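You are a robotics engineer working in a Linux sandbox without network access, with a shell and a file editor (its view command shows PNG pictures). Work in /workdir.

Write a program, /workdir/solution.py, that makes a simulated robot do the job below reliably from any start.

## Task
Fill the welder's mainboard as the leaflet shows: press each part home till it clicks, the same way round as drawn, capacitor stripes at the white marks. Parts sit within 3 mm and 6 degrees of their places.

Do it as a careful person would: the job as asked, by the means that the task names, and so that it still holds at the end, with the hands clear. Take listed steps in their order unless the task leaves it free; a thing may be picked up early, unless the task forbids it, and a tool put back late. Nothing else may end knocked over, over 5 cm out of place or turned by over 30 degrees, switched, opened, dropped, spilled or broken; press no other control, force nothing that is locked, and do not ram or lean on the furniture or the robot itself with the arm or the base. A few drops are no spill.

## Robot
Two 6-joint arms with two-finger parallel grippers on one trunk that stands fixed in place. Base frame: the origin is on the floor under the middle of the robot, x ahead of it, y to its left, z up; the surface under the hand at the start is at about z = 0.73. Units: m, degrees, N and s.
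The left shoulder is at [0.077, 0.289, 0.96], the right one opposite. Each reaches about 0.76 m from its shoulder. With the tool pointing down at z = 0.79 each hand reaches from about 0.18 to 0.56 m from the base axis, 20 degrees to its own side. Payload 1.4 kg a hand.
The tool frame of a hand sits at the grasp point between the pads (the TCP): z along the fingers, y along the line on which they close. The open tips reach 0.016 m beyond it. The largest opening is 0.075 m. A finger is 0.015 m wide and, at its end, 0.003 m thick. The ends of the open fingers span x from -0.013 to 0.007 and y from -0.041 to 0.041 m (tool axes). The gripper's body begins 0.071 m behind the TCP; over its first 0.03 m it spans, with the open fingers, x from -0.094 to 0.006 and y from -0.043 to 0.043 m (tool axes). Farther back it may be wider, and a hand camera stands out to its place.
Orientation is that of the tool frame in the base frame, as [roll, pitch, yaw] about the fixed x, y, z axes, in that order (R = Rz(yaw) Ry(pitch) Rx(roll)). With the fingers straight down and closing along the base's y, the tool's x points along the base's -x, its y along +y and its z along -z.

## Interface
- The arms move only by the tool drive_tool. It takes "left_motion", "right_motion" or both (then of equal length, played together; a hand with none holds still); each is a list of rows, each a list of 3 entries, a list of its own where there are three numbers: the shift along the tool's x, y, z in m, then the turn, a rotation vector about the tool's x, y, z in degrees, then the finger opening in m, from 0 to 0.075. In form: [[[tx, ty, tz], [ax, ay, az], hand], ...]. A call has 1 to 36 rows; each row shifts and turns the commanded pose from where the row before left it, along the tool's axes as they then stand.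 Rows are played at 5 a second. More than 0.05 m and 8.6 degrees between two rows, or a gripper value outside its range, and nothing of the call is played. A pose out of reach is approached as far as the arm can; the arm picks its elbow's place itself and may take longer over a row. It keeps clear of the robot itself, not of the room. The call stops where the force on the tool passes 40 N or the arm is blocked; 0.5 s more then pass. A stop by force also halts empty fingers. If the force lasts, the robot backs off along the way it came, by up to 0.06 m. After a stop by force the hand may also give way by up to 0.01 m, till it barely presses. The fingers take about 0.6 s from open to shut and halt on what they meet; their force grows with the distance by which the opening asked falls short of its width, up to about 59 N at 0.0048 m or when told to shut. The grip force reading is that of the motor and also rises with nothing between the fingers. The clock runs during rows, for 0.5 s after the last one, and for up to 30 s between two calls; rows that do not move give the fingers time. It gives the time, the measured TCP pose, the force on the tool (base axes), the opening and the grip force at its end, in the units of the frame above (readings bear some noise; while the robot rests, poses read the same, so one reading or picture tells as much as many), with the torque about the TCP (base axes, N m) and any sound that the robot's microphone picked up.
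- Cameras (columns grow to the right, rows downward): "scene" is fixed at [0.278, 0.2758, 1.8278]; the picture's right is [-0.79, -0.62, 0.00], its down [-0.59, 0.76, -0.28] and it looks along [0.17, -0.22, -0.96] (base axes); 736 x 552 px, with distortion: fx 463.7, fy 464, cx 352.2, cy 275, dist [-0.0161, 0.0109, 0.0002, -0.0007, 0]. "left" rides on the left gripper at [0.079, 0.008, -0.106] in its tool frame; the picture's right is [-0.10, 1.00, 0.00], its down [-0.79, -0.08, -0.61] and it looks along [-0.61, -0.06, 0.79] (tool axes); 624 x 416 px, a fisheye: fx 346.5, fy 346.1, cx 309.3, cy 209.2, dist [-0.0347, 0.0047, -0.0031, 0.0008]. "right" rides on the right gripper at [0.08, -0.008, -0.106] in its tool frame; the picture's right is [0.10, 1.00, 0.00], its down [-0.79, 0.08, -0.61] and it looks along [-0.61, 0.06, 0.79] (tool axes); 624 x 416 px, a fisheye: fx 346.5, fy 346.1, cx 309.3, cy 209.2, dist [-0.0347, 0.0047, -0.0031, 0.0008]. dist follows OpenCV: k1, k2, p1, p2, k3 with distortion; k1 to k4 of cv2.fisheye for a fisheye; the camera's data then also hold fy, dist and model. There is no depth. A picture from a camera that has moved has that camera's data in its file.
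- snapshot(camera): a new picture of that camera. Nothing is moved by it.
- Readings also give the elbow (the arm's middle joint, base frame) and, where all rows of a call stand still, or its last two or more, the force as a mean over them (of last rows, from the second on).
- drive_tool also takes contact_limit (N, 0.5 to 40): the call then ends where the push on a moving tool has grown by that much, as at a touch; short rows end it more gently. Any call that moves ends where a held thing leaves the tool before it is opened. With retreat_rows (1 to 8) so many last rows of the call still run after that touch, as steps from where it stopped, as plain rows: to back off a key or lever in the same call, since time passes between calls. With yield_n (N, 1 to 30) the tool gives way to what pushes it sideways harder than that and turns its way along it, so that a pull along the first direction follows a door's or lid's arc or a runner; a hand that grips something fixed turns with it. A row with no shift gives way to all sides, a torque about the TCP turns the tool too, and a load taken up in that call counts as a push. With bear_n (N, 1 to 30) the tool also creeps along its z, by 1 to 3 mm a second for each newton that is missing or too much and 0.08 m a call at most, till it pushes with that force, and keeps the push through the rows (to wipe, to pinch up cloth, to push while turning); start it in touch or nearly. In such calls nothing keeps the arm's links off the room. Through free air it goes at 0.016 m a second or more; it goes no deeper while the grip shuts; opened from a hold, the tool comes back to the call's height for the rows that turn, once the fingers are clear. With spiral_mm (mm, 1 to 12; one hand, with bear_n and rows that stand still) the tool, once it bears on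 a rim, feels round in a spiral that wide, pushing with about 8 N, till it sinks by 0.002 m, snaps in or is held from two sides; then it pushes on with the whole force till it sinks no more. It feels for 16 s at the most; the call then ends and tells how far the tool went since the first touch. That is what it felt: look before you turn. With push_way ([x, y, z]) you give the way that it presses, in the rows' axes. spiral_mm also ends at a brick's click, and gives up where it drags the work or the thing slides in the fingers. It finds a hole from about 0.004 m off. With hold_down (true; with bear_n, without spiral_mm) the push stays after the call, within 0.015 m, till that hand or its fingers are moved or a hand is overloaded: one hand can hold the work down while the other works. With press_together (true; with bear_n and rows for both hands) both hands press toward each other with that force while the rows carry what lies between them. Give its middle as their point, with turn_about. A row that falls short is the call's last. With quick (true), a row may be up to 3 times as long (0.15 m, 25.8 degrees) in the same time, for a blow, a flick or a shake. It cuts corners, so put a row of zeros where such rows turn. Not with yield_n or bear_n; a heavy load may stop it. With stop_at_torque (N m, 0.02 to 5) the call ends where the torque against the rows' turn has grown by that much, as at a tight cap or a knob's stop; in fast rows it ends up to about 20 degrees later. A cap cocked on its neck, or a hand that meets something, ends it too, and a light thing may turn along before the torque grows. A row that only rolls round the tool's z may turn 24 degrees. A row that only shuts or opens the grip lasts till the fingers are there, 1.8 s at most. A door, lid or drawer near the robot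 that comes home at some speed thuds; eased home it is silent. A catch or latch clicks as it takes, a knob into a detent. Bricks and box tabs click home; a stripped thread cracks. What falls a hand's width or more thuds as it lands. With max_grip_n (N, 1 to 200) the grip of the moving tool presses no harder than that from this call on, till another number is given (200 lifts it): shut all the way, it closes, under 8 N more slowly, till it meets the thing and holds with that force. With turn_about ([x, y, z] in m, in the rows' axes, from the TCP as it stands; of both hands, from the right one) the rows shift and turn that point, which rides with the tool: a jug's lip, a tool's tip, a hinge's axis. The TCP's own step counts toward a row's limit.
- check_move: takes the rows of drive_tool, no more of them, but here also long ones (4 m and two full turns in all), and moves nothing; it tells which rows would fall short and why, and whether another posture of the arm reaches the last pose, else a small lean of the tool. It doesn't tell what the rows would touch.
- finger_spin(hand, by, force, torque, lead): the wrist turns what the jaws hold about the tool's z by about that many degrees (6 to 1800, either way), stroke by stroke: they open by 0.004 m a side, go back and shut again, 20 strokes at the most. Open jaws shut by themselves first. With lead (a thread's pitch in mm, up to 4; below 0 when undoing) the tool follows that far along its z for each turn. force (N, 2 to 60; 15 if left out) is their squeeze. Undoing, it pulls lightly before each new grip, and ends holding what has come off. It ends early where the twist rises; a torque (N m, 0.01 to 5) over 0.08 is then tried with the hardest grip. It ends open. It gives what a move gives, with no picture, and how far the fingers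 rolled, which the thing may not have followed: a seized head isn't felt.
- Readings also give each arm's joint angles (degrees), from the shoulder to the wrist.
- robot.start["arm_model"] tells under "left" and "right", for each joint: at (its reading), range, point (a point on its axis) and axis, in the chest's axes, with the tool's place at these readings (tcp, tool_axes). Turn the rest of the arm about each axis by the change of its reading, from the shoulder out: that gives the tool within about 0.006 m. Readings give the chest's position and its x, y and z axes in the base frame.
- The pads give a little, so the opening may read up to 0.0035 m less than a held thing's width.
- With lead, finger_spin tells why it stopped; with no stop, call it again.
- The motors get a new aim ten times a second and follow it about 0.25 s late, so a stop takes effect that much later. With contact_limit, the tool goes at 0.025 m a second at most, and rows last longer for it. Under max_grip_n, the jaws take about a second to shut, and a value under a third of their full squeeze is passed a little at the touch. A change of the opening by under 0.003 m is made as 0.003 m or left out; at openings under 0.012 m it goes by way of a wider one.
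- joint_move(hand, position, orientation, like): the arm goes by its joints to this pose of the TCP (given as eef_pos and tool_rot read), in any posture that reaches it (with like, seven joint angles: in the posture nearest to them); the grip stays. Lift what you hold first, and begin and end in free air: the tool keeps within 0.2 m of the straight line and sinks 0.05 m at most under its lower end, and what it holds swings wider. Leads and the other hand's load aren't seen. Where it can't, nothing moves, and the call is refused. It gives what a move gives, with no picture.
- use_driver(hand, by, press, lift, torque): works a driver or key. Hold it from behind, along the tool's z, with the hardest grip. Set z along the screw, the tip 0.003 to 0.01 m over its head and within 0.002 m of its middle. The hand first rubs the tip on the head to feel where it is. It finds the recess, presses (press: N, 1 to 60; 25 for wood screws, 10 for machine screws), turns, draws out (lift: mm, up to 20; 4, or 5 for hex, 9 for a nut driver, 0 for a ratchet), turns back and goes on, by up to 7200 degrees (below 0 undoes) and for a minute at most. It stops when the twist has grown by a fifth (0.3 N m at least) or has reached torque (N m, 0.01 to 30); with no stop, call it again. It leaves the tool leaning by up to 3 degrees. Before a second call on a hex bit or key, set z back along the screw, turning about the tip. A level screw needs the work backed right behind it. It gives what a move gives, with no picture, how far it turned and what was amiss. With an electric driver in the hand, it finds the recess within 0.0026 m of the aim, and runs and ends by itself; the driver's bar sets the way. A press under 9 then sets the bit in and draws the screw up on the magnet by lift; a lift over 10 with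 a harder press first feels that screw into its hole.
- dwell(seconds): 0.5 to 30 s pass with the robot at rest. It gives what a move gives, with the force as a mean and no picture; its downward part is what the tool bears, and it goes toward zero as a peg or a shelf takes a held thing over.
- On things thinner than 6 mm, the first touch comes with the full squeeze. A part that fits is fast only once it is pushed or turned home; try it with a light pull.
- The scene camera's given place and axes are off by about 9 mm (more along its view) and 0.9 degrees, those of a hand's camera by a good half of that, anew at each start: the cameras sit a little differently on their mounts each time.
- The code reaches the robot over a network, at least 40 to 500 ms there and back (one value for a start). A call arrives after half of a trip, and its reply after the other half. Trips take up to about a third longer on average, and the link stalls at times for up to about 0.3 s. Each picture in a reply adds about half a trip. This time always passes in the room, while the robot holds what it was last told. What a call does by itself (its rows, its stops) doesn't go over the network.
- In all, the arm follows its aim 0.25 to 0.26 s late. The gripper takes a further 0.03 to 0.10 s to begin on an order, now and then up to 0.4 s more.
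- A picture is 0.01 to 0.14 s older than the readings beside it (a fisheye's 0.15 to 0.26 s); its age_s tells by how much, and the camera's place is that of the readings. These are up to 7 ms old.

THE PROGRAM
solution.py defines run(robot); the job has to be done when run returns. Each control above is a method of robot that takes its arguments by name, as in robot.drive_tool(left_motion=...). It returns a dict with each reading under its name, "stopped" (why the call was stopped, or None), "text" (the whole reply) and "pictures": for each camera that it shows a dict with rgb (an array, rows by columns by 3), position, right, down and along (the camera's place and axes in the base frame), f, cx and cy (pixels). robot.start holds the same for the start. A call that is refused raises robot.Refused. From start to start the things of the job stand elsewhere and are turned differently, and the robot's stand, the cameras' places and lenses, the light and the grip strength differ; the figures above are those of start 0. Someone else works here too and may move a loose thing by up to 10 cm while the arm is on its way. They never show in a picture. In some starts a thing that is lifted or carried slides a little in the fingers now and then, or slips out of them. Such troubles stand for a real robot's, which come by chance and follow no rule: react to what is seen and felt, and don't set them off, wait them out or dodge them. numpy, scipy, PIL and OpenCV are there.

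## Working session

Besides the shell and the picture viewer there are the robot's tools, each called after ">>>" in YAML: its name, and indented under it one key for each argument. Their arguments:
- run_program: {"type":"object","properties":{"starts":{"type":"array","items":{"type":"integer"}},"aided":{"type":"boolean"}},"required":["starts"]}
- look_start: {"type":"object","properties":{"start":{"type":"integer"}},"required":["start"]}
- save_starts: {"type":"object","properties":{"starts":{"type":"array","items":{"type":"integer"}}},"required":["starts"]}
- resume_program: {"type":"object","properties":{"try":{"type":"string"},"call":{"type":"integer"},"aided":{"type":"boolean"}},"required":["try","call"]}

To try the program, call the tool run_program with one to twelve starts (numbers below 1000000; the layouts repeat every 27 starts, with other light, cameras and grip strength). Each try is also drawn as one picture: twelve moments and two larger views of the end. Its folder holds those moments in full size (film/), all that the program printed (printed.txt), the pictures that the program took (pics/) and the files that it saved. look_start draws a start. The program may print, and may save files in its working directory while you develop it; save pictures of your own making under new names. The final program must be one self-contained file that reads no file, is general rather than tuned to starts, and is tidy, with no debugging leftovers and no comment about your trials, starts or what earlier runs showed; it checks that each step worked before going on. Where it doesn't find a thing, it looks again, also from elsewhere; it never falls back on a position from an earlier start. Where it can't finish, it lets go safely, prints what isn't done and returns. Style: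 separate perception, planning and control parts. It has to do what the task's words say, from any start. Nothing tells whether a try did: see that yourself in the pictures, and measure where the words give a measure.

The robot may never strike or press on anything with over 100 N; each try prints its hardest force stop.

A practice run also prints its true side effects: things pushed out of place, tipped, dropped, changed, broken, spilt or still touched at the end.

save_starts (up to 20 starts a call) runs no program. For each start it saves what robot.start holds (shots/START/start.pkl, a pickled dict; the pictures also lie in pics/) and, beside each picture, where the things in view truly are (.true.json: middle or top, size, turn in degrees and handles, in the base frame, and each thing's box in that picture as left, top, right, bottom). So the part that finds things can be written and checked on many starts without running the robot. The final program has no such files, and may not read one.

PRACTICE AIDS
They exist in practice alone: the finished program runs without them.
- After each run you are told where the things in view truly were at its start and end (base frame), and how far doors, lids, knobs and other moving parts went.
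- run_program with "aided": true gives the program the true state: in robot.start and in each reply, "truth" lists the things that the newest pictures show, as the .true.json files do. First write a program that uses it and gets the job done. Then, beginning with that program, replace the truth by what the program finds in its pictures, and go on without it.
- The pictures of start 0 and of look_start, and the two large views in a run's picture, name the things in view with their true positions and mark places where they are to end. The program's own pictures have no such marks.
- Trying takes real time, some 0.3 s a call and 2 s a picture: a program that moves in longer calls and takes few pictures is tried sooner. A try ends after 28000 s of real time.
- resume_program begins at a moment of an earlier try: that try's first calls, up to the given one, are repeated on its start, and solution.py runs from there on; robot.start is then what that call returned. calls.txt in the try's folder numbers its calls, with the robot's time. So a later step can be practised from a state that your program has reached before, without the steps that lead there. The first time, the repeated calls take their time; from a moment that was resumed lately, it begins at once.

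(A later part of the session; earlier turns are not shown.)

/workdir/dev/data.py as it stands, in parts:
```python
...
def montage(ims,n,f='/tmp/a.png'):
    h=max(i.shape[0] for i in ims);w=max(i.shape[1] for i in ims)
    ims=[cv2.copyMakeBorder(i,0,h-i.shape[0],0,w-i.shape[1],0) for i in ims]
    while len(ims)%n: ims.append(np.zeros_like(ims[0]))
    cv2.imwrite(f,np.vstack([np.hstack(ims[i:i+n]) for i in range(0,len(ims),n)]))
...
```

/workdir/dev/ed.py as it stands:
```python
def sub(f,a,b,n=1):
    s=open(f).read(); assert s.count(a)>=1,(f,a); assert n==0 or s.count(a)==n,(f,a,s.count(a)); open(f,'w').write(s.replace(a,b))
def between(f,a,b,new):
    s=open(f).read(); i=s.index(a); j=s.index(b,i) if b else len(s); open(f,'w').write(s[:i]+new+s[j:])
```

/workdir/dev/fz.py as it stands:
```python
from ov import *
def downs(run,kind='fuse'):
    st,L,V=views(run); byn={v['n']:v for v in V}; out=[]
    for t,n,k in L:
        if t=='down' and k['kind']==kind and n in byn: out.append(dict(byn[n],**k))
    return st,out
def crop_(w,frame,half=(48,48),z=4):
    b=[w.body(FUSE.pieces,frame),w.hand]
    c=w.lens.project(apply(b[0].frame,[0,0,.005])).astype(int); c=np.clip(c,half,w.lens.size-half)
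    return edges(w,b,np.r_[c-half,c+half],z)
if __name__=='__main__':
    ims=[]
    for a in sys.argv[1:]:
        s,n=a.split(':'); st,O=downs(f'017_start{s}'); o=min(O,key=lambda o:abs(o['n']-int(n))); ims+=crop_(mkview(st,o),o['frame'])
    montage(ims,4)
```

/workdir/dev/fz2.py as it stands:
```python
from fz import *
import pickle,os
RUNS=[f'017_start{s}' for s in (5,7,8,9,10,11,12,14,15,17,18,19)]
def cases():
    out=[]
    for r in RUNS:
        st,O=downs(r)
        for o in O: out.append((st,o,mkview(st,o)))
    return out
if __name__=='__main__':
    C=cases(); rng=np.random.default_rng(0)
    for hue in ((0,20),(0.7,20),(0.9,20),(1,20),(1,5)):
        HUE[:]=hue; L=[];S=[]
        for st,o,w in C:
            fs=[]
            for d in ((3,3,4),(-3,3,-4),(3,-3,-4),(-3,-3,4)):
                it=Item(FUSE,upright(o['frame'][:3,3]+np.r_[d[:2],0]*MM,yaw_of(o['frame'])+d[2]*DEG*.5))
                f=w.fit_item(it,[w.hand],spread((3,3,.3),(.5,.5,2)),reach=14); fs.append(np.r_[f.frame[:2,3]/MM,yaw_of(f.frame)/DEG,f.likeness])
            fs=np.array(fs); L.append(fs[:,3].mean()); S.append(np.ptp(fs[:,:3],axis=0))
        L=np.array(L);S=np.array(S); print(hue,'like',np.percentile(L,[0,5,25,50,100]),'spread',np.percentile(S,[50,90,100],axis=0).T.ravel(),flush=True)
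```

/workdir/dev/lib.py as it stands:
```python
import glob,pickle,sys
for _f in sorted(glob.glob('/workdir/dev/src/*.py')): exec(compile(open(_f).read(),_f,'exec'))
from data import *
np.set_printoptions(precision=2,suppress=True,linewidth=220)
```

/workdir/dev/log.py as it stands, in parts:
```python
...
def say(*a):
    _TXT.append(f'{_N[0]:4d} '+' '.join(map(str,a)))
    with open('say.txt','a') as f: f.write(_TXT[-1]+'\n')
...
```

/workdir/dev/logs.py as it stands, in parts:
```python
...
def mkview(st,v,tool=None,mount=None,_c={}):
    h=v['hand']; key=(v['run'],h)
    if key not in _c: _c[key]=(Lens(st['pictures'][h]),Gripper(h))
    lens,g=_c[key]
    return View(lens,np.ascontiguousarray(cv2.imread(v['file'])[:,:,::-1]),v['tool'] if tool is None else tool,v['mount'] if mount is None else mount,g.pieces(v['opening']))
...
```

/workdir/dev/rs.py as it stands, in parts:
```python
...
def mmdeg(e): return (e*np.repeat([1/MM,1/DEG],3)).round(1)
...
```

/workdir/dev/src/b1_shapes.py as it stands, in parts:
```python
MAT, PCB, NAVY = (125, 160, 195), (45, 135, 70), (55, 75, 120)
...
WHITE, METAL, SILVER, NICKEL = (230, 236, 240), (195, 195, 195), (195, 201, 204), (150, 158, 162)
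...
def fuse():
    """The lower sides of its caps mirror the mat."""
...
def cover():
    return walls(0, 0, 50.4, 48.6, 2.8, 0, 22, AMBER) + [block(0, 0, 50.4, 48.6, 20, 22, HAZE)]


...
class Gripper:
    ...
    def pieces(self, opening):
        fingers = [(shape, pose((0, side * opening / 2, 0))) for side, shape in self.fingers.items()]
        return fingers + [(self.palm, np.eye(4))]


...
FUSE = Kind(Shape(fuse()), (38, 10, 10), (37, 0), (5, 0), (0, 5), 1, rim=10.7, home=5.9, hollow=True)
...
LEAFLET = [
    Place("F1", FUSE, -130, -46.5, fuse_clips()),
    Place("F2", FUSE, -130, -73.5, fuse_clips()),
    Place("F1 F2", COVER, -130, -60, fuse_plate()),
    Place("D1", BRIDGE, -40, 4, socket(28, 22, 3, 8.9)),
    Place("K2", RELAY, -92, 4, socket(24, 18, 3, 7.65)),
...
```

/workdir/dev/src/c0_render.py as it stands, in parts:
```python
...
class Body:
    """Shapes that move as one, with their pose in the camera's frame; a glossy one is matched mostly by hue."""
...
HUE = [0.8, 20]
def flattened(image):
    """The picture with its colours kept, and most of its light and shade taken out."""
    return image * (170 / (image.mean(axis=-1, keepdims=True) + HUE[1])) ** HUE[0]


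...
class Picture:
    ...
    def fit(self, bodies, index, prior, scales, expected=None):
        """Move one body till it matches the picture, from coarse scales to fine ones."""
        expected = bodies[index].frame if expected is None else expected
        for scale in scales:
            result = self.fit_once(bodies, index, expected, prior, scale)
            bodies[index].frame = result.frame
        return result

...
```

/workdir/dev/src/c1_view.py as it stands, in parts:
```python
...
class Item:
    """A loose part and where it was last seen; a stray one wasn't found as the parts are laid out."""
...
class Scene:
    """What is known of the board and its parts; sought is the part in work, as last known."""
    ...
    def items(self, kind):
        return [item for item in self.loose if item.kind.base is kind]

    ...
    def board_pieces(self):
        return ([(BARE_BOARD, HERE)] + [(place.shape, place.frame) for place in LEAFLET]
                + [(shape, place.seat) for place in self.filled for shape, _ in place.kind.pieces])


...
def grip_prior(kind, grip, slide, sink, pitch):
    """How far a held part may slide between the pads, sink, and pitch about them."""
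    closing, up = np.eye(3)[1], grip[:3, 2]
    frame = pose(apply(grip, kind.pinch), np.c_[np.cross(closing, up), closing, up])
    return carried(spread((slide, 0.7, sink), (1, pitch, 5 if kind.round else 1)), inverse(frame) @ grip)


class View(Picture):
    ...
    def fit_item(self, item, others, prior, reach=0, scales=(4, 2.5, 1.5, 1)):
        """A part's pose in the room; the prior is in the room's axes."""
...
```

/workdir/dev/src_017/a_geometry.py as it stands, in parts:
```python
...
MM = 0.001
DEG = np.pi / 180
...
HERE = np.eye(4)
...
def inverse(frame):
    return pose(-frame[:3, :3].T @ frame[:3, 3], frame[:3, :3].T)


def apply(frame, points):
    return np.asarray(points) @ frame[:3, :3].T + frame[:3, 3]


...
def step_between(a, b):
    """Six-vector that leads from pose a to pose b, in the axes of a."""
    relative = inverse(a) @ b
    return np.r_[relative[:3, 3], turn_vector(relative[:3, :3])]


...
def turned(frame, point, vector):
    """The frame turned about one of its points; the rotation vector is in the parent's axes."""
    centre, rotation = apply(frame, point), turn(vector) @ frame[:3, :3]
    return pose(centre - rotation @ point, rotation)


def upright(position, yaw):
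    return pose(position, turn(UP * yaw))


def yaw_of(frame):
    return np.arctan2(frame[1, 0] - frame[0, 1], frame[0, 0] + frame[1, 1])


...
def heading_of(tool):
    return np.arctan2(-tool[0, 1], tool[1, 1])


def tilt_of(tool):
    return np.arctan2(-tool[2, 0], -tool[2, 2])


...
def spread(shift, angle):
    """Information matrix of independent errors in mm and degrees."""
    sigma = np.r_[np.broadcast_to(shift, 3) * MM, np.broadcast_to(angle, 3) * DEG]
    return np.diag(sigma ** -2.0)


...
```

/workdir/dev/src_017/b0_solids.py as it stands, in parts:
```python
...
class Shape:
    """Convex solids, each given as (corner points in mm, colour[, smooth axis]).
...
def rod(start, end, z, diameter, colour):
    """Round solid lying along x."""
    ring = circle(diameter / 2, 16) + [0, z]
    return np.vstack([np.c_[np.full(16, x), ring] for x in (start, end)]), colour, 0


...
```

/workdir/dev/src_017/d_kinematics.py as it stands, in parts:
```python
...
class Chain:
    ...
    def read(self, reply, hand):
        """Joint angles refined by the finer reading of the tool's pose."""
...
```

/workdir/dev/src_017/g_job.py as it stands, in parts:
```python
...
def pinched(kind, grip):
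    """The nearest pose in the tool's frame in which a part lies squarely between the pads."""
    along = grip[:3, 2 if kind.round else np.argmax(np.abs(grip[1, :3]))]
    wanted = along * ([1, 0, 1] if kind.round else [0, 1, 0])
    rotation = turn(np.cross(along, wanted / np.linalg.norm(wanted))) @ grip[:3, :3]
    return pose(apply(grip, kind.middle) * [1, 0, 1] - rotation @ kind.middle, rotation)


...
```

```bash
cd /workdir/dev; export OMP_NUM_THREADS=1; cat > fz3.py <<'EOF'
from fz2 import *
C=cases(); 
for hue in ((1,1),):
    HUE[:]=hue; L=[];S=[];F=[]
    for st,o,w in C:
        fs=[]
        for d in ((3,3,4),(-3,3,-4),(3,-3,-4),(-3,-3,4)):
            it=Item(FUSE,upright(o['frame'][:3,3]+np.r_[d[:2],0]*MM,yaw_of(o['frame'])+d[2]*DEG*.5))
            f=w.fit_item(it,[w.hand],spread((3,3,.3),(.5,.5,2)),reach=14); fs.append(np.r_[f.frame[:2,3]/MM,yaw_of(f.frame)/DEG,f.likeness])
        fs=np.array(fs); L.append(fs[:,3].mean()); S.append(np.ptp(fs[:,:3],axis=0)); F.append(f.frame)
    L=np.array(L);S=np.array(S); print(hue,'like',np.percentile(L,[0,5,25,50,100]),'spread',np.percentile(S,[50,90,100],axis=0).T.ravel(),flush=True)
ims=[]
for i in np.argsort(L)[:12]:
    st,o,w=C[i]; print(o['run'],o['n'],L[i].round(2),S[i]); a=crop_(w,F[i],(64,40),3); w.image=flattened(w.image); b=crop_(w,F[i],(64,40),3); ims+=[a[0],b[1]]
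montage(ims,4)
EOF
python3 fz3.py
```

```text
(1, 1) like [0.   0.46 0.78 0.83 0.94] spread [ 0.03  0.19 12.9   0.05  0.35 17.82  0.56  1.72  9.04]
017_start9 64 0.0 [ 7.97 16.2   4.04]
017_start18 147 0.0 [ 2.38 10.79  4.46]
017_start9 68 0.1 [12.9  17.82  4.36]
017_start18 160 0.34 [3.27 2.85 9.01]
017_start18 155 0.44 [12.62 17.43  4.75]
017_start11 74 0.47 [0.03 0.05 0.39]
017_start17 116 0.49 [1.3  0.57 9.04]
017_start17 107 0.5 [0.25 0.36 6.56]
017_start17 112 0.56 [0.07 0.16 4.9 ]
017_start11 71 0.62 [0.02 0.03 0.35]
017_start17 78 0.65 [0.22 0.09 1.72]
017_start17 102 0.68 [0.02 0.3  3.62]
```

View /tmp/a.png

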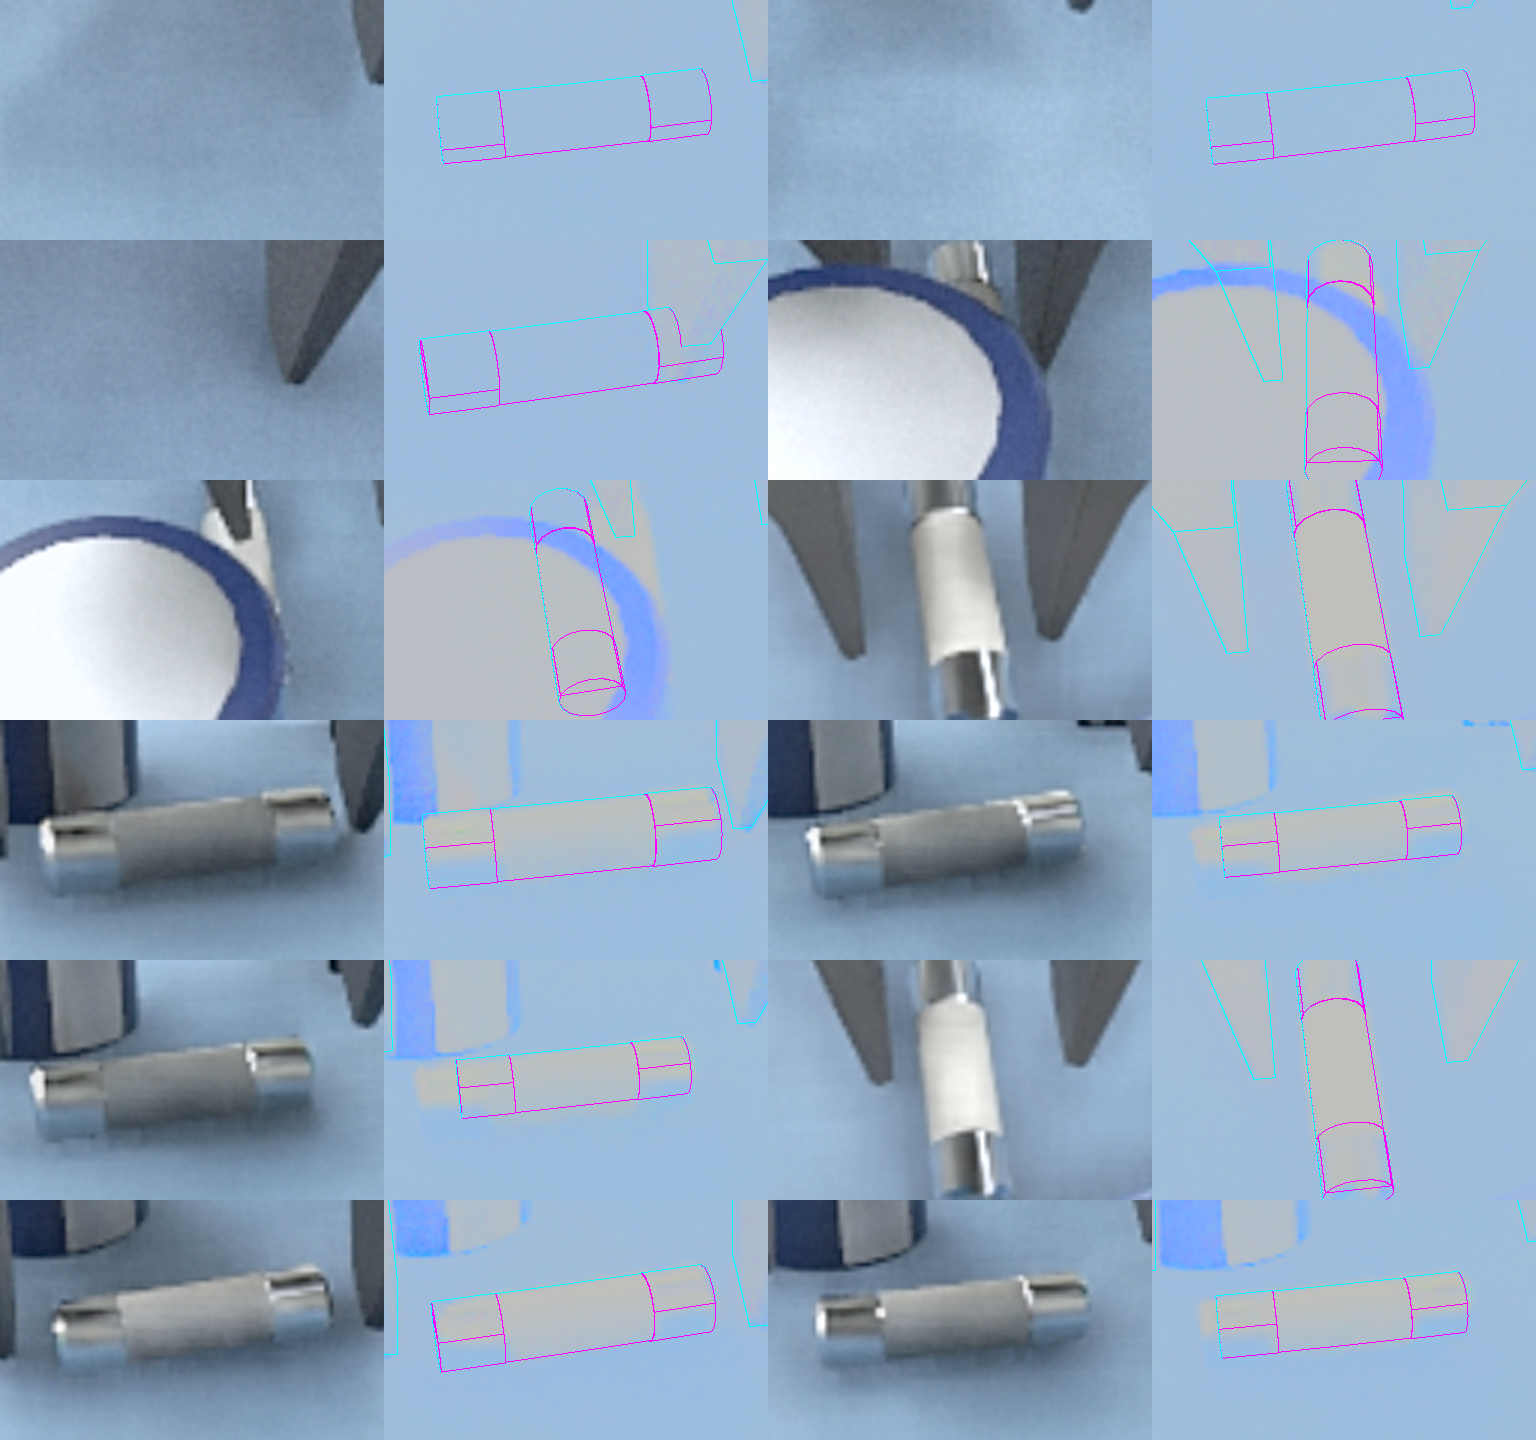

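```bash
cd /workdir/dev; export OMP_NUM_THREADS=1; cat > fz4.py <<'EOF'
from fz2 import *
HUE[:]=(1,1)
C=[c for c in cases() if c[1]['height']==0]
def model(L,D,d,zs):
    solids=[rod(-10.2,10.2,5,d,WHITE)]
    for s in (-1,1):
        cap=rod(s*10.2,s*L,5,D,MAT)[0]
        solids+=[(cap[cap[:,2]>6.5],NICKEL,0),(cap[cap[:,2]<7],MAT,0)]
    FUSE.pieces[:]=[(Shape(solids),HERE)]
for par in ((18.9,9.7,9.5,0),(18.5,9.7,9.5,0),(19,10,9.6,0),(18.9,9.7,9.0,0),(18.9,9.2,9.2,0),(18.9,9.7,10,0)):
    model(*par); R=[]
    for st,o,w in C:
        it=Item(FUSE,upright(o['frame'][:3,3],yaw_of(o['frame'])))
        f=w.fit_item(it,[w.hand],spread((3,3,.3),(.5,.5,2)),reach=14)
        if f.likeness<.65: continue
        g=w.fit_item(Item(FUSE,f.frame),[w.hand],spread((10,10,10),(.5,.5,5)),scales=(1.5,1,1,1))
        R.append(np.r_[(f.frame[:3,3]-o['frame'][:3,3])/MM,f.likeness,(g.frame[:3,3]-f.frame[:3,3])/MM,g.likeness])
    R=np.array(R); print(par,len(R),R.mean(0).round(3).tolist(),R.std(0))
EOF
python3 fz4.py; sed -n 18,30p ../runs/017_start9/say.txt | cut -c1-200
```

```text
(18.9, 9.7, 9.5, 0) 34 [-0.011, 1.256, -0.346, 0.828, 2.141, -0.254, -2.08, 0.869] [1.25 2.93 0.1  0.06 0.74 0.76 0.66 0.05]
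(18.5, 9.7, 9.5, 0) 35 [-0.235, 1.229, -0.213, 0.855, 1.116, -0.139, -1.054, 0.869] [1.36 2.88 0.11 0.06 0.59 0.42 0.55 0.06]
(19, 10, 9.6, 0) 34 [0.015, 1.235, -0.418, 0.798, 2.808, -0.323, -2.736, 0.86] [1.25 2.92 0.09 0.06 0.87 0.98 0.73 0.05]
(18.9, 9.7, 9.0, 0) 34 [-0.125, 1.252, -0.18, 0.797, 1.49, -0.126, -1.475, 0.822] [1.29 2.91 0.08 0.05 0.71 0.56 0.66 0.05]
(18.9, 9.2, 9.2, 0) 34 [-0.08, 1.252, -0.191, 0.831, 1.352, -0.112, -1.308, 0.853] [1.26 2.93 0.1  0.06 0.73 0.52 0.69 0.06]
(18.9, 9.7, 10, 0) 34 [0.005, 1.265, -0.497, 0.799, 3.057, -0.414, -2.988, 0.866] [1.26 2.93 0.09 0.06 0.83 1.04 0.78 0.05]
  62 look True True [] [ 1.1  1.9 -3.5  0.2 -0.1 -1.4] 0.62
  64 down [ 2.8 -1.7 -1.3 -0.3 -0.5  0.1] [-4.3  3.6 -0.   0.   0.  -1.1] 0.6
  68 down [ 2.1 -1.2 -4.4  0.1 -0.9  0.1] [ 5.2 -1.4  0.  -0.  -0.   0.2] 0.67
  71 shut 0.0 38.0 [ 0.6  0.3  0.1  0.8  0.6 -0.1]
  72 PLAN F2 left tilt 10 side -1 cost 3.9 [0.303 0.136 0.731] 
  75 look False False [('fuse', array([0.366, 0.191, 0.726]))] [0. 0. 0. 0. 0. 0.] 0.62
  75 PLAN F2 left tilt 30 side -1 cost 4.0 [0.366 0.191 0.726] 
  78 look True True [] [ 0.2 -3.8 -0.  -0.4 -0.5 -1.6] 0.74
  80 down [ 1.3 -0.5 -3.2 -0.2 -0.2  0.1] [ 2.5 -1.4 -0.3  0.1 -0.2 -2.2] 0.52
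  84 down [-0.6  1.2 -3.2  0.2  0.2  0.1] [-3.8  1.6 -0.5 -0.  -0.1  1. ] 0.2
  84 PLAN F2 left tilt 25 side -1 cost 6.4 [0.368 0.186 0.73 ] 
  87 look True True [] [-3.2  2.4 -2.9 -0.2 -0.6  4. ] 0.75
  89 down [-0.3 -0.2 -4.2 -0.1  0.  -0. ] [ 0.4 -0.2  0.1 -0.1 -0.3 -1.2] 0.6
```

```bash
cd /workdir/dev; export OMP_NUM_THREADS=1; python3 - <<'EOF'
s=open('fz4.py').read()
s=s.replace("def model(L,D,d,zs):","def model(L,D,d,B,e):").replace("rod(-10.2,10.2,5,d,WHITE)","rod(-B,B,5,d,WHITE)")
s=s.replace("""        cap=rod(s*10.2,s*L,5,D,MAT)[0]
        solids+=[(cap[cap[:,2]>6.5],NICKEL,0),(cap[cap[:,2]<7],MAT,0)]""","""        cap=rod(s*B,s*L,5,D,MAT)[0]; cap=apply(turned(HERE,np.r_[0,0,5.],[0,0,0]),cap)
        a=np.radians(np.linspace(e,180-e,7)); top=np.vstack([np.c_[np.full(7,x),D/2*np.cos(a),5+D/2*np.sin(a)] for x in (s*B,s*L)])
        a=np.radians(np.linspace(180-e,360+e,11)); low=np.vstack([np.c_[np.full(11,x),D/2*np.cos(a),5+D/2*np.sin(a)] for x in (s*B,s*L)])
        solids+=[(top,NICKEL,0),(low,MAT,0)]""")
s=s.replace("((18.9,9.7,9.5,0),(18.5,9.7,9.5,0),(19,10,9.6,0),(18.9,9.7,9.0,0),(18.9,9.2,9.2,0),(18.9,9.7,10,0))","((18.3,9.4,9.3,10.2,22.5),(18.3,9.4,9.3,10.2,15),(18.3,9.4,9.3,10.2,30),(18.3,9.4,9.3,9.8,22.5),(18.3,9.4,9.3,10.6,22.5),(18.3,9.0,9.3,10.2,22.5),(18.3,9.0,9.6,10.2,22.5),(18.0,9.4,9.3,10.2,22.5))")
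open('fz4.py','w').write(s)
EOF
python3 fz4.py
```

```text
(18.3, 9.4, 9.3, 10.2, 22.5) 35 [-0.39, 1.216, -0.019, 0.865, 0.089, 0.034, -0.037, 0.869] [1.39 2.87 0.11 0.06 0.5  0.24 0.53 0.06]
(18.3, 9.4, 9.3, 10.2, 15) 36 [-0.497, 1.237, -0.065, 0.847, 0.289, -0.004, -0.29, 0.854] [2.01 2.85 0.11 0.06 0.69 0.27 0.57 0.05]
(18.3, 9.4, 9.3, 10.2, 30) 31 [-0.086, 1.064, 0.004, 0.842, -0.028, 0.055, 0.132, 0.846] [0.71 2.75 0.11 0.06 0.57 0.25 0.58 0.06]
(18.3, 9.4, 9.3, 9.8, 22.5) 35 [-0.479, 1.213, 0.06, 0.862, -0.337, 0.103, 0.407, 0.865] [1.39 2.86 0.11 0.06 0.52 0.3  0.59 0.06]
(18.3, 9.4, 9.3, 10.6, 22.5) 35 [-0.348, 1.241, -0.053, 0.839, 0.253, 0.022, -0.23, 0.845] [1.39 2.87 0.1  0.06 0.6  0.27 0.61 0.06]
(18.3, 9.0, 9.3, 10.2, 22.5) 34 [-0.32, 1.241, 0.025, 0.869, -0.135, 0.085, 0.187, 0.871] [1.32 2.9  0.11 0.06 0.52 0.26 0.57 0.06]
(18.3, 9.0, 9.6, 10.2, 22.5) 35 [-0.35, 1.199, -0.078, 0.859, 0.386, -0.01, -0.35, 0.861] [1.37 2.87 0.1  0.07 0.52 0.22 0.52 0.07]
(18.0, 9.4, 9.3, 10.2, 22.5) 35 [-0.548, 1.203, 0.116, 0.857, -0.692, 0.162, 0.721, 0.861] [1.43 2.87 0.09 0.06 0.5  0.35 0.57 0.06]
```

```bash
cd /workdir/dev; export OMP_NUM_THREADS=1; python3 - <<'EOF'
from ed import *
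between('src/b1_shapes.py','def fuse():','def cover():','''def fuse():
    """The lower sides of its caps mirror the mat."""
    solids = [rod(-10.2, 10.2, 5, 9.3, WHITE)]
    for s in (-1, 1):
        cap = rod(s * 10.2, s * 18.3, 5, 9.4, MAT)[0]
        solids += [(cap[cap[:, 2] > 6.5], NICKEL, 0), (cap[cap[:, 2] < 7], MAT, 0)]
    return solids


''')
EOF
cat > fz5.py <<'EOF'
from fz2 import *
D=[]
for r in RUNS:
    st,O=obs(r); T={int(l.split()[0]):l for l in open(f'../runs/{r}/say.txt') if len(l.split())>1 and l.split()[1] in('sweep','hover','end')}
    for o in O:
        if o['kind']==0: D.append((r,o,mkview(st,o),T.get(o['n'],'')))
def run(glossy,hue,slide,sink,show=False):
    HUE[:]=hue; G={}; Y=[]; L=[]
    for r,o,w,t in D:
        sc=Scene(); sc.filled=[LEAFLET[i] for i in o['filled']]
        b=[Body(FUSE.pieces,w.mount@o['grip'],glossy),Body(sc.board_pieces(),o['board']),w.hand]
        f=w.fit(b,0,grip_prior(FUSE,o['grip'],slide,sink,.03),(2.5,1.5,1,1))
        d=step_between(w.mount@o['grip'],f.frame)[:3]/MM; G.setdefault((r,o['grip'].tobytes()),[]).append(np.r_[d,f.likeness,o['n']]); L.append(f.likeness)
        e=apply(inverse(o['board']@LEAFLET[len(sc.filled)].seat)@f.frame,[.0185,0,0])/MM-[18.5,0,0]
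        if 'sweep' in t and abs(e[1])<3 and e[2]<5: Y.append(e)
    S=np.array([np.ptp(g,axis=0)[1:3] for g in G.values() if len(g)>1]); Y=np.array(Y)
    print(glossy,hue,slide,sink,'like',np.percentile(L,[0,5,50]),'ptp',np.percentile(S,[50,90,100],axis=0).T.ravel(),'groove',len(Y),Y.mean(0),Y.std(0),flush=True)
    if show:
        for k,g in G.items(): print(k[0],' | '.join(f'{x[4]:.0f}: {x[1]:.1f} {x[2]:.1f} ({x[3]:.2f})' for x in g))
if __name__=='__main__':
    run(False,(1,1),.2,3); run(False,(1,1),2.5,.5); run(True,(1,1),2.5,.5); run(True,(.7,1),2.5,.5); run(True,(.4,1),2.5,.5); run(True,(1,1),2.5,2.5); run(False,(1,1),2.5,2.5)
EOF
time python3 fz5.py
```

```text
False (1, 1) 0.2 3 like [0.36 0.42 0.56] ptp [0.12 0.18 0.23 0.33 0.83 1.78] groove 36 [ 0.41 -0.99  3.01] [1.69 0.67 1.35]
False (1, 1) 2.5 0.5 like [0.34 0.44 0.56] ptp [0.67 1.47 2.85 0.62 1.05 1.64] groove 36 [ 0.41 -0.82  2.81] [1.68 0.75 1.12]
True (1, 1) 2.5 0.5 like [0.31 0.66 0.84] ptp [1.14 2.03 3.96 0.85 1.33 1.78] groove 36 [ 0.25 -0.41  2.82] [1.98 0.69 1.22]
True (0.7, 1) 2.5 0.5 like [0.47 0.57 0.71] ptp [0.51 1.8  2.72 0.53 0.91 1.05] groove 36 [ 0.4 -1.1  3.2] [1.72 0.65 1.13]
True (0.4, 1) 2.5 0.5 like [0.39 0.47 0.62] ptp [0.49 1.59 2.61 0.5  1.   1.2 ] groove 36 [ 0.44 -1.02  3.03] [1.7  0.74 1.09]
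True (1, 1) 2.5 2.5 like [0.32 0.67 0.85] ptp [4.26 6.22 7.56 4.35 6.42 7.47] groove 25 [ 0.13 -0.27  2.52] [2.03 1.25 1.62]
False (1, 1) 2.5 2.5 like [0.36 0.44 0.57] ptp [2.27 5.04 6.14 2.2  3.79 5.15] groove 30 [ 0.55 -1.08  3.  ] [1.67 0.96 1.43]
real	0m50.979s
user	0m49.907s
sys	0m0.694s
```

```bash
cd /workdir/dev; export OMP_NUM_THREADS=1; cat > fz6.py <<'EOF'
from fz5 import *
HUE[:]=(1,1)
C={}
for r in RUNS:
    st,O=downs(r)
    C[r]=[(o,mkview(st,o)) for o in O if o['height']==0]
new={}
for r,o,w,t in D:
    key=(r,o['grip'].tobytes())
    if key not in new:
        d,v=[c for c in C[r] if c[0]['n']<o['n']][-1]
        old=upright(d['frame'][:3,3],yaw_of(d['frame']))
        f=v.fit_item(Item(FUSE,old),[v.hand],spread((3,3,.3),(.5,.5,2)),reach=14)
        fr=upright(f.frame[:3,3],yaw_of(f.frame))
        new[key]=pinched(FUSE,o['grip']@inverse(old)@fr)
        print(r,o['n'],mmdeg(step_between(o['grip'],new[key]))[:3],round(f.likeness,2))
    o['grip']=new[key]
run(False,(1,1),.2,3,True); run(True,(.7,1),.2,3); run(True,(1,1),.2,3); run(False,(1,1),.1,.1); run(False,(1,1),1,.3);
EOF
time python3 fz6.py
```

```text
Traceback (most recent call last):
  File "/workdir/dev/fz6.py", line 16, in <module>
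    print(r,o['n'],mmdeg(step_between(o['grip'],new[key]))[:3],round(f.likeness,2))
                   ^^^^^
NameError: name 'mmdeg' is not defined

real	0m6.879s
user	0m6.011s
sys	0m0.752s
```

```bash
cd /workdir/dev; export OMP_NUM_THREADS=1; echo 'def mmdeg(error): return (error * np.repeat([1 / MM, 1 / DEG], 3)).round(1)' >> lib.py; time python3 fz6.py | cut -c1-230
```

```text
017_start5 44 [-0.   0.3  0. ] 0.88
017_start5 70 [ 0.  -0.2  0.2] 0.89
017_start7 52 [0.  0.3 0. ] 0.92
017_start7 77 [0.  0.3 0. ] 0.92
017_start8 48 [ 0.   0.5 -0.1] 0.83
017_start8 124 [-0.  -0.2 -0.1] 0.86
017_start9 46 [ 0.   0.2 -0.1] 0.93
017_start9 97 [-0.  -1.8 -0.2] 0.92
017_start10 48 [-0.   0.4  0.1] 0.91
017_start10 76 [ 0.   0.7 -0.2] 0.83
017_start11 51 [-0.  -0.1  0.1] 0.92
017_start11 115 [-0.   0.1 -0. ] 0.92
017_start12 46 [-0.   0.5 -0.1] 0.82
017_start12 96 [ 0.  -3.7  0. ] 0.73
017_start14 52 [0.  0.3 0. ] 0.95
017_start14 78 [-0.   0.1  0.1] 0.83
017_start14 135 [-0.  -0.2  0.1] 0.88
017_start15 48 [ 0.  -0.2  0.2] 0.93
017_start15 76 [ 0.   0.3 -0.1] 0.87
017_start17 56 [-0.   0.4 -0.1] 0.84
017_start18 49 [-0.   0.1  0. ] 0.9
017_start18 119 [-0.   0.4 -0. ] 0.89
017_start18 184 [-0.   0.3 -0. ] 0.9
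017_start19 51 [ 0.  -0.3 -0. ] 0.91
017_start19 77 [-0.   0.1  0. ] 0.83
False (1, 1) 0.2 3 like [0.36 0.44 0.57] ptp [0.12 0.19 0.24 0.34 0.63 1.75] groove 34 [ 0.39 -0.98  3.05] [1.68 0.45 0.94]
017_start5 44: 0.0 -0.2 (0.63) | 46: 0.0 -0.3 (0.44) | 48: -0.1 -0.2 (0.63) | 53: -0.1 -0.4 (0.58)
017_start5 70: -0.1 1.0 (0.63) | 72: -0.0 1.0 (0.51) | 74: 0.1 0.7 (0.47) | 79: 0.1 0.8 (0.57) | 81: 0.1 0.8 (0.58) | 91: 0.0 0.8 (0.59) | 93: -0.0 0.8 (0.50) | 95: 0.0 0.9 (0.49) | 97: 0.1 0.8 (0.54) | 102: -0.0 0.9 (0.57)
017_start7 52: -0.0 1.2 (0.69) | 54: -0.0 1.0 (0.53) | 56: -0.0 0.9 (0.58) | 61: -0.1 0.8 (0.62)
017_start7 77: -0.1 0.1 (0.65) | 79: -0.1 0.1 (0.59) | 81: -0.0 0.2 (0.55) | 86: -0.0 0.0 (0.66)
017_start8 48: -0.0 0.1 (0.60) | 50: 0.1 0.0 (0.47) | 52: -0.0 -0.1 (0.46) | 57: -0.1 -0.1 (0.52)
017_start8 124: -0.1 0.2 (0.45) | 126: 0.0 1.5 (0.52) | 128: 0.0 -0.2 (0.50) | 133: -0.1 0.2 (0.50)
017_start9 46: -0.1 0.8 (0.63) | 48: 0.1 0.8 (0.42) | 50: 0.1 0.6 (0.41) | 55: -0.0 0.6 (0.47)
017_start9 97: -0.2 0.7 (0.62) | 99: 0.0 1.1 (0.58) | 101: -0.0 0.5 (0.65) | 106: -0.0 0.9 (0.60) | 108: -0.1 0.8 (0.58)
017_start10 48: 0.0 1.9 (0.65) | 50: 0.1 2.0 (0.50) | 52: 0.1 1.7 (0.53) | 58: -0.0 1.8 (0.56)
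017_start10 76: -0.0 1.2 (0.59) | 78: 0.1 1.4 (0.58) | 80: 0.0 1.9 (0.58) | 85: 0.1 1.2 (0.62) | 95: -0.0 1.2 (0.65) | 97: -0.0 1.3 (0.61) | 99: 0.1 1.5 (0.51) | 101: 0.2 1.0 (0.54) | 106: 0.1 1.2 (0.65)
017_start11 51: -0.1 0.2 (0.49) | 53: 0.0 0.1 (0.53) | 55: 0.0 0.0 (0.54) | 60: -0.1 -0.1 (0.52) | 62: -0.0 -0.1 (0.51)
017_start11 115: -0.1 1.2 (0.63) | 117: -0.1 1.1 (0.52) | 119: -0.1 1.3 (0.42) | 124: -0.0 1.0 (0.58)
017_start12 46: -0.1 0.3 (0.58) | 48: -0.1 0.3 (0.59) | 50: -0.1 0.1 (0.62) | 56: -0.1 0.1 (0.61) | 58: -0.1 -0.0 (0.60)
017_start12 96: -0.1 0.9 (0.49) | 98: 0.1 1.3 (0.46) | 100: 0.0 0.7 (0.52) | 105: 0.0 1.3 (0.53) | 107: 0.0 1.3 (0.44)
017_start14 52: -0.1 0.4 (0.61) | 54: 0.1 0.4 (0.61) | 56: 0.1 0.3 (0.50) | 61: 0.0 0.2 (0.60)
017_start14 78: 0.0 4.0 (0.69) | 80: 0.0 4.0 (0.66) | 82: 0.1 3.8 (0.68) | 87: 0.1 4.0 (0.63) | 88: 0.1 3.9 (0.62) | 90: 0.0 4.0 (0.61) | 92: 0.0 4.1 (0.63) | 94: 0.1 3.8 (0.68) | 99: 0.1 3.9 (0.59) | 100: 0.1 3.9 (0.60) | 102: -0
017_start14 135: -0.2 0.3 (0.63) | 137: -0.0 0.0 (0.56) | 139: 0.0 -0.3 (0.49) | 145: 0.0 -0.0 (0.60) | 147: 0.0 -0.1 (0.56)
017_start15 48: -0.0 0.4 (0.58) | 50: 0.0 0.4 (0.49) | 52: 0.0 0.5 (0.56) | 57: -0.1 0.4 (0.54)
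017_start15 76: -0.1 1.3 (0.62) | 78: -0.0 0.7 (0.51) | 80: 0.0 0.9 (0.57) | 88: -0.0 1.2 (0.64)
017_start17 56: -0.1 -0.2 (0.58) | 58: -0.1 -0.2 (0.61) | 60: -0.0 -0.4 (0.56) | 65: -0.1 -0.4 (0.59)
017_start18 49: -0.1 2.2 (0.67) | 51: -0.1 2.3 (0.42) | 53: -0.1 2.3 (0.56) | 62: -0.0 2.0 (0.50) | 63: -0.0 2.0 (0.50) | 65: -0.1 2.3 (0.50) | 67: -0.0 2.2 (0.36) | 69: -0.1 2.2 (0.55) | 74: -0.0 1.9 (0.51) | 75: -0.0 1.9 (0.51) 
017_start18 119: -0.1 1.2 (0.69) | 121: -0.1 1.1 (0.42) | 123: -0.0 0.9 (0.51) | 129: -0.1 0.9 (0.52)
017_start18 184: -0.1 -0.0 (0.60) | 186: -0.0 -0.3 (0.59) | 188: 0.0 -0.3 (0.52) | 193: -0.0 -0.2 (0.62) | 195: -0.0 -0.1 (0.64) | 205: 0.0 -0.2 (0.63) | 207: -0.1 -0.1 (0.50) | 209: -0.0 -0.1 (0.55) | 211: 0.0 -0.3 (0.52) | 216: 
017_start19 51: -0.1 0.1 (0.61) | 53: -0.1 0.1 (0.54) | 55: -0.1 -0.0 (0.50) | 60: -0.2 -0.0 (0.55)
017_start19 77: 0.0 0.0 (0.67) | 79: -0.1 0.3 (0.58) | 81: -0.0 0.3 (0.59) | 86: 0.0 0.1 (0.66) | 88: 0.0 0.1 (0.66)
True (0.7, 1) 0.2 3 like [0.47 0.56 0.71] ptp [0.11 0.18 0.2  0.18 0.64 1.19] groove 34 [ 0.36 -0.97  3.23] [1.74 0.46 1.04]
True (1, 1) 0.2 3 like [0.33 0.65 0.84] ptp [0.18 0.27 0.34 0.47 1.24 3.84] groove 33 [ 0.26 -0.86  3.35] [1.98 0.49 0.99]
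False (1, 1) 0.1 0.1 like [0.08 0.17 0.52] ptp [0.13 0.3  0.43 0.14 0.32 0.48] groove 34 [ 0.37 -0.89  2.79] [1.68 0.49 0.99]
False (1, 1) 1 0.3 like [0.34 0.42 0.57] ptp [0.39 1.05 1.97 0.24 0.42 0.44] groove 36 [ 0.42 -0.81  2.75] [1.67 0.81 0.99]
real	0m40.041s
user	0m39.215s
sys	0m0.629s
```

```bash
cd /workdir/dev; export OMP_NUM_THREADS=1; cat > fz7.py <<'EOF'
from fz5 import *
HUE[:]=(1,1)
C={}
for r in RUNS:
    st,O=downs(r)
    C[r]=[(o,mkview(st,o)) for o in O if o['height']==0]
new={}; rows=[]
for r,o,w,t in D:
    key=(r,o['grip'].tobytes())
    if key in new: continue
    d,v=[c for c in C[r] if c[0]['n']<o['n']][-1]
    old=upright(d['frame'][:3,3],yaw_of(d['frame']))
    f=v.fit_item(Item(FUSE,old),[v.hand],spread((3,3,.3),(.5,.5,2)),reach=14)
    fr=upright(f.frame[:3,3],yaw_of(f.frame))
    g=new[key]=pinched(FUSE,o['grip']@inverse(old)@fr)
    sc=Scene(); sc.filled=[LEAFLET[i] for i in o['filled']]
    b=[Body(FUSE.pieces,w.mount@g),Body(sc.board_pieces(),o['board']),w.hand]
    h=w.fit(b,0,grip_prior(FUSE,g,.2,3,.03),(2.5,1.5,1,1))
    seen=apply(inverse(d['tool'])@fr,FUSE.middle)/MM; tk=apply(g,FUSE.middle)/MM
    rows.append((round(step_between(w.mount@g,h.frame)[2]/MM,1),r[4:],o['n'],'tilt',round(tilt_of(d['tool'])/DEG),'seen',seen.round(1),'taken',tk.round(1),'yaw',round((yaw_of(fr)+np.pi/2-heading_of(d['tool']))/DEG,1)))
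for x in sorted(rows,key=lambda x:x[0]): print(*x)
EOF
python3 fz7.py
```

```text
-0.2 start5 44 tilt 10 seen [ 0.7 -0.2 12.5] taken [ 0.7  0.  12.5] yaw -0.6
-0.2 start17 56 tilt 5 seen [ 3.6  1.4 11.5] taken [ 0.3  0.  12.6] yaw -0.1
-0.0 start18 184 tilt 10 seen [ 1.   0.6 12. ] taken [ 1.  0. 12.] yaw 0.2
0.0 start19 77 tilt 5 seen [ 1.3 -0.4 11.5] taken [ 1.3  0.  11.5] yaw -0.3
0.1 start7 77 tilt 9 seen [-1.7  1.1 12.4] taken [-1.7  0.  12.4] yaw -1.8
0.1 start8 48 tilt 10 seen [ 0.5 -0.2 12.4] taken [ 0.5  0.  12.4] yaw 0.7
0.1 start19 51 tilt 10 seen [ 4.  -1.5 11.5] taken [ 0.5  0.  13.3] yaw -1.8
0.2 start8 124 tilt 26 seen [10.4  0.9  9.7] taken [ 0.5  0.  13.9] yaw -0.4
0.2 start11 51 tilt 10 seen [ 2.  -0.1 12.3] taken [ 2.   0.  12.3] yaw 1.9
0.3 start12 46 tilt 5 seen [ 2.2  0.8 11.8] taken [-2.5  0.  13. ] yaw -0.4
0.3 start14 135 tilt 10 seen [ 2.1 -0.1 12.5] taken [ 2.1  0.  12.5] yaw 1.8
0.4 start14 52 tilt 5 seen [ 1.5  0.3 12.1] taken [ 1.5  0.  12.1] yaw 0.0
0.4 start15 48 tilt 10 seen [ 1.3 -0.1 12.3] taken [ 1.3  0.  12.3] yaw 1.1
0.7 start9 97 tilt 25 seen [ 2.1  0.2 13.3] taken [ 3.1  0.  13.5] yaw -0.4
0.8 start9 46 tilt 10 seen [ 0.5  0.9 12.7] taken [ 0.5  0.  12.7] yaw 0.8
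0.9 start12 96 tilt 35 seen [9.5 3.7 8.1] taken [ 4.9  0.  12.7] yaw 1.1
1.0 start5 70 tilt 10 seen [ 2.1  1.1 12.4] taken [ 1.5  0.  13.2] yaw 0.9
1.2 start7 52 tilt 10 seen [ 3.3  1.1 11.8] taken [-1.3  0.  13.3] yaw -1.0
1.2 start10 76 tilt 15 seen [-0.9 -0.8 13. ] taken [ 0.1  0.  14.1] yaw -0.9
1.2 start11 115 tilt 16 seen [ 4.6  0.4 12.1] taken [ 0.9  0.  13.7] yaw -1.9
1.2 start18 119 tilt 10 seen [ 3.8  0.5 11.6] taken [-0.4  0.  13.5] yaw -0.6
1.3 start15 76 tilt 5 seen [ 3.4 -0.  11.7] taken [ 1.8  0.  13.6] yaw -1.6
1.9 start10 48 tilt 11 seen [ 4.2  1.3 11.4] taken [ 1.1  0.  13.7] yaw 1.8
2.2 start18 49 tilt 15 seen [ 4.7 -0.5 11.5] taken [ 0.4  0.  13.7] yaw 1.5
4.0 start14 78 tilt 5 seen [ 3.2  0.2 12.1] taken [ 1.6  0.  13. ] yaw -0.2
```

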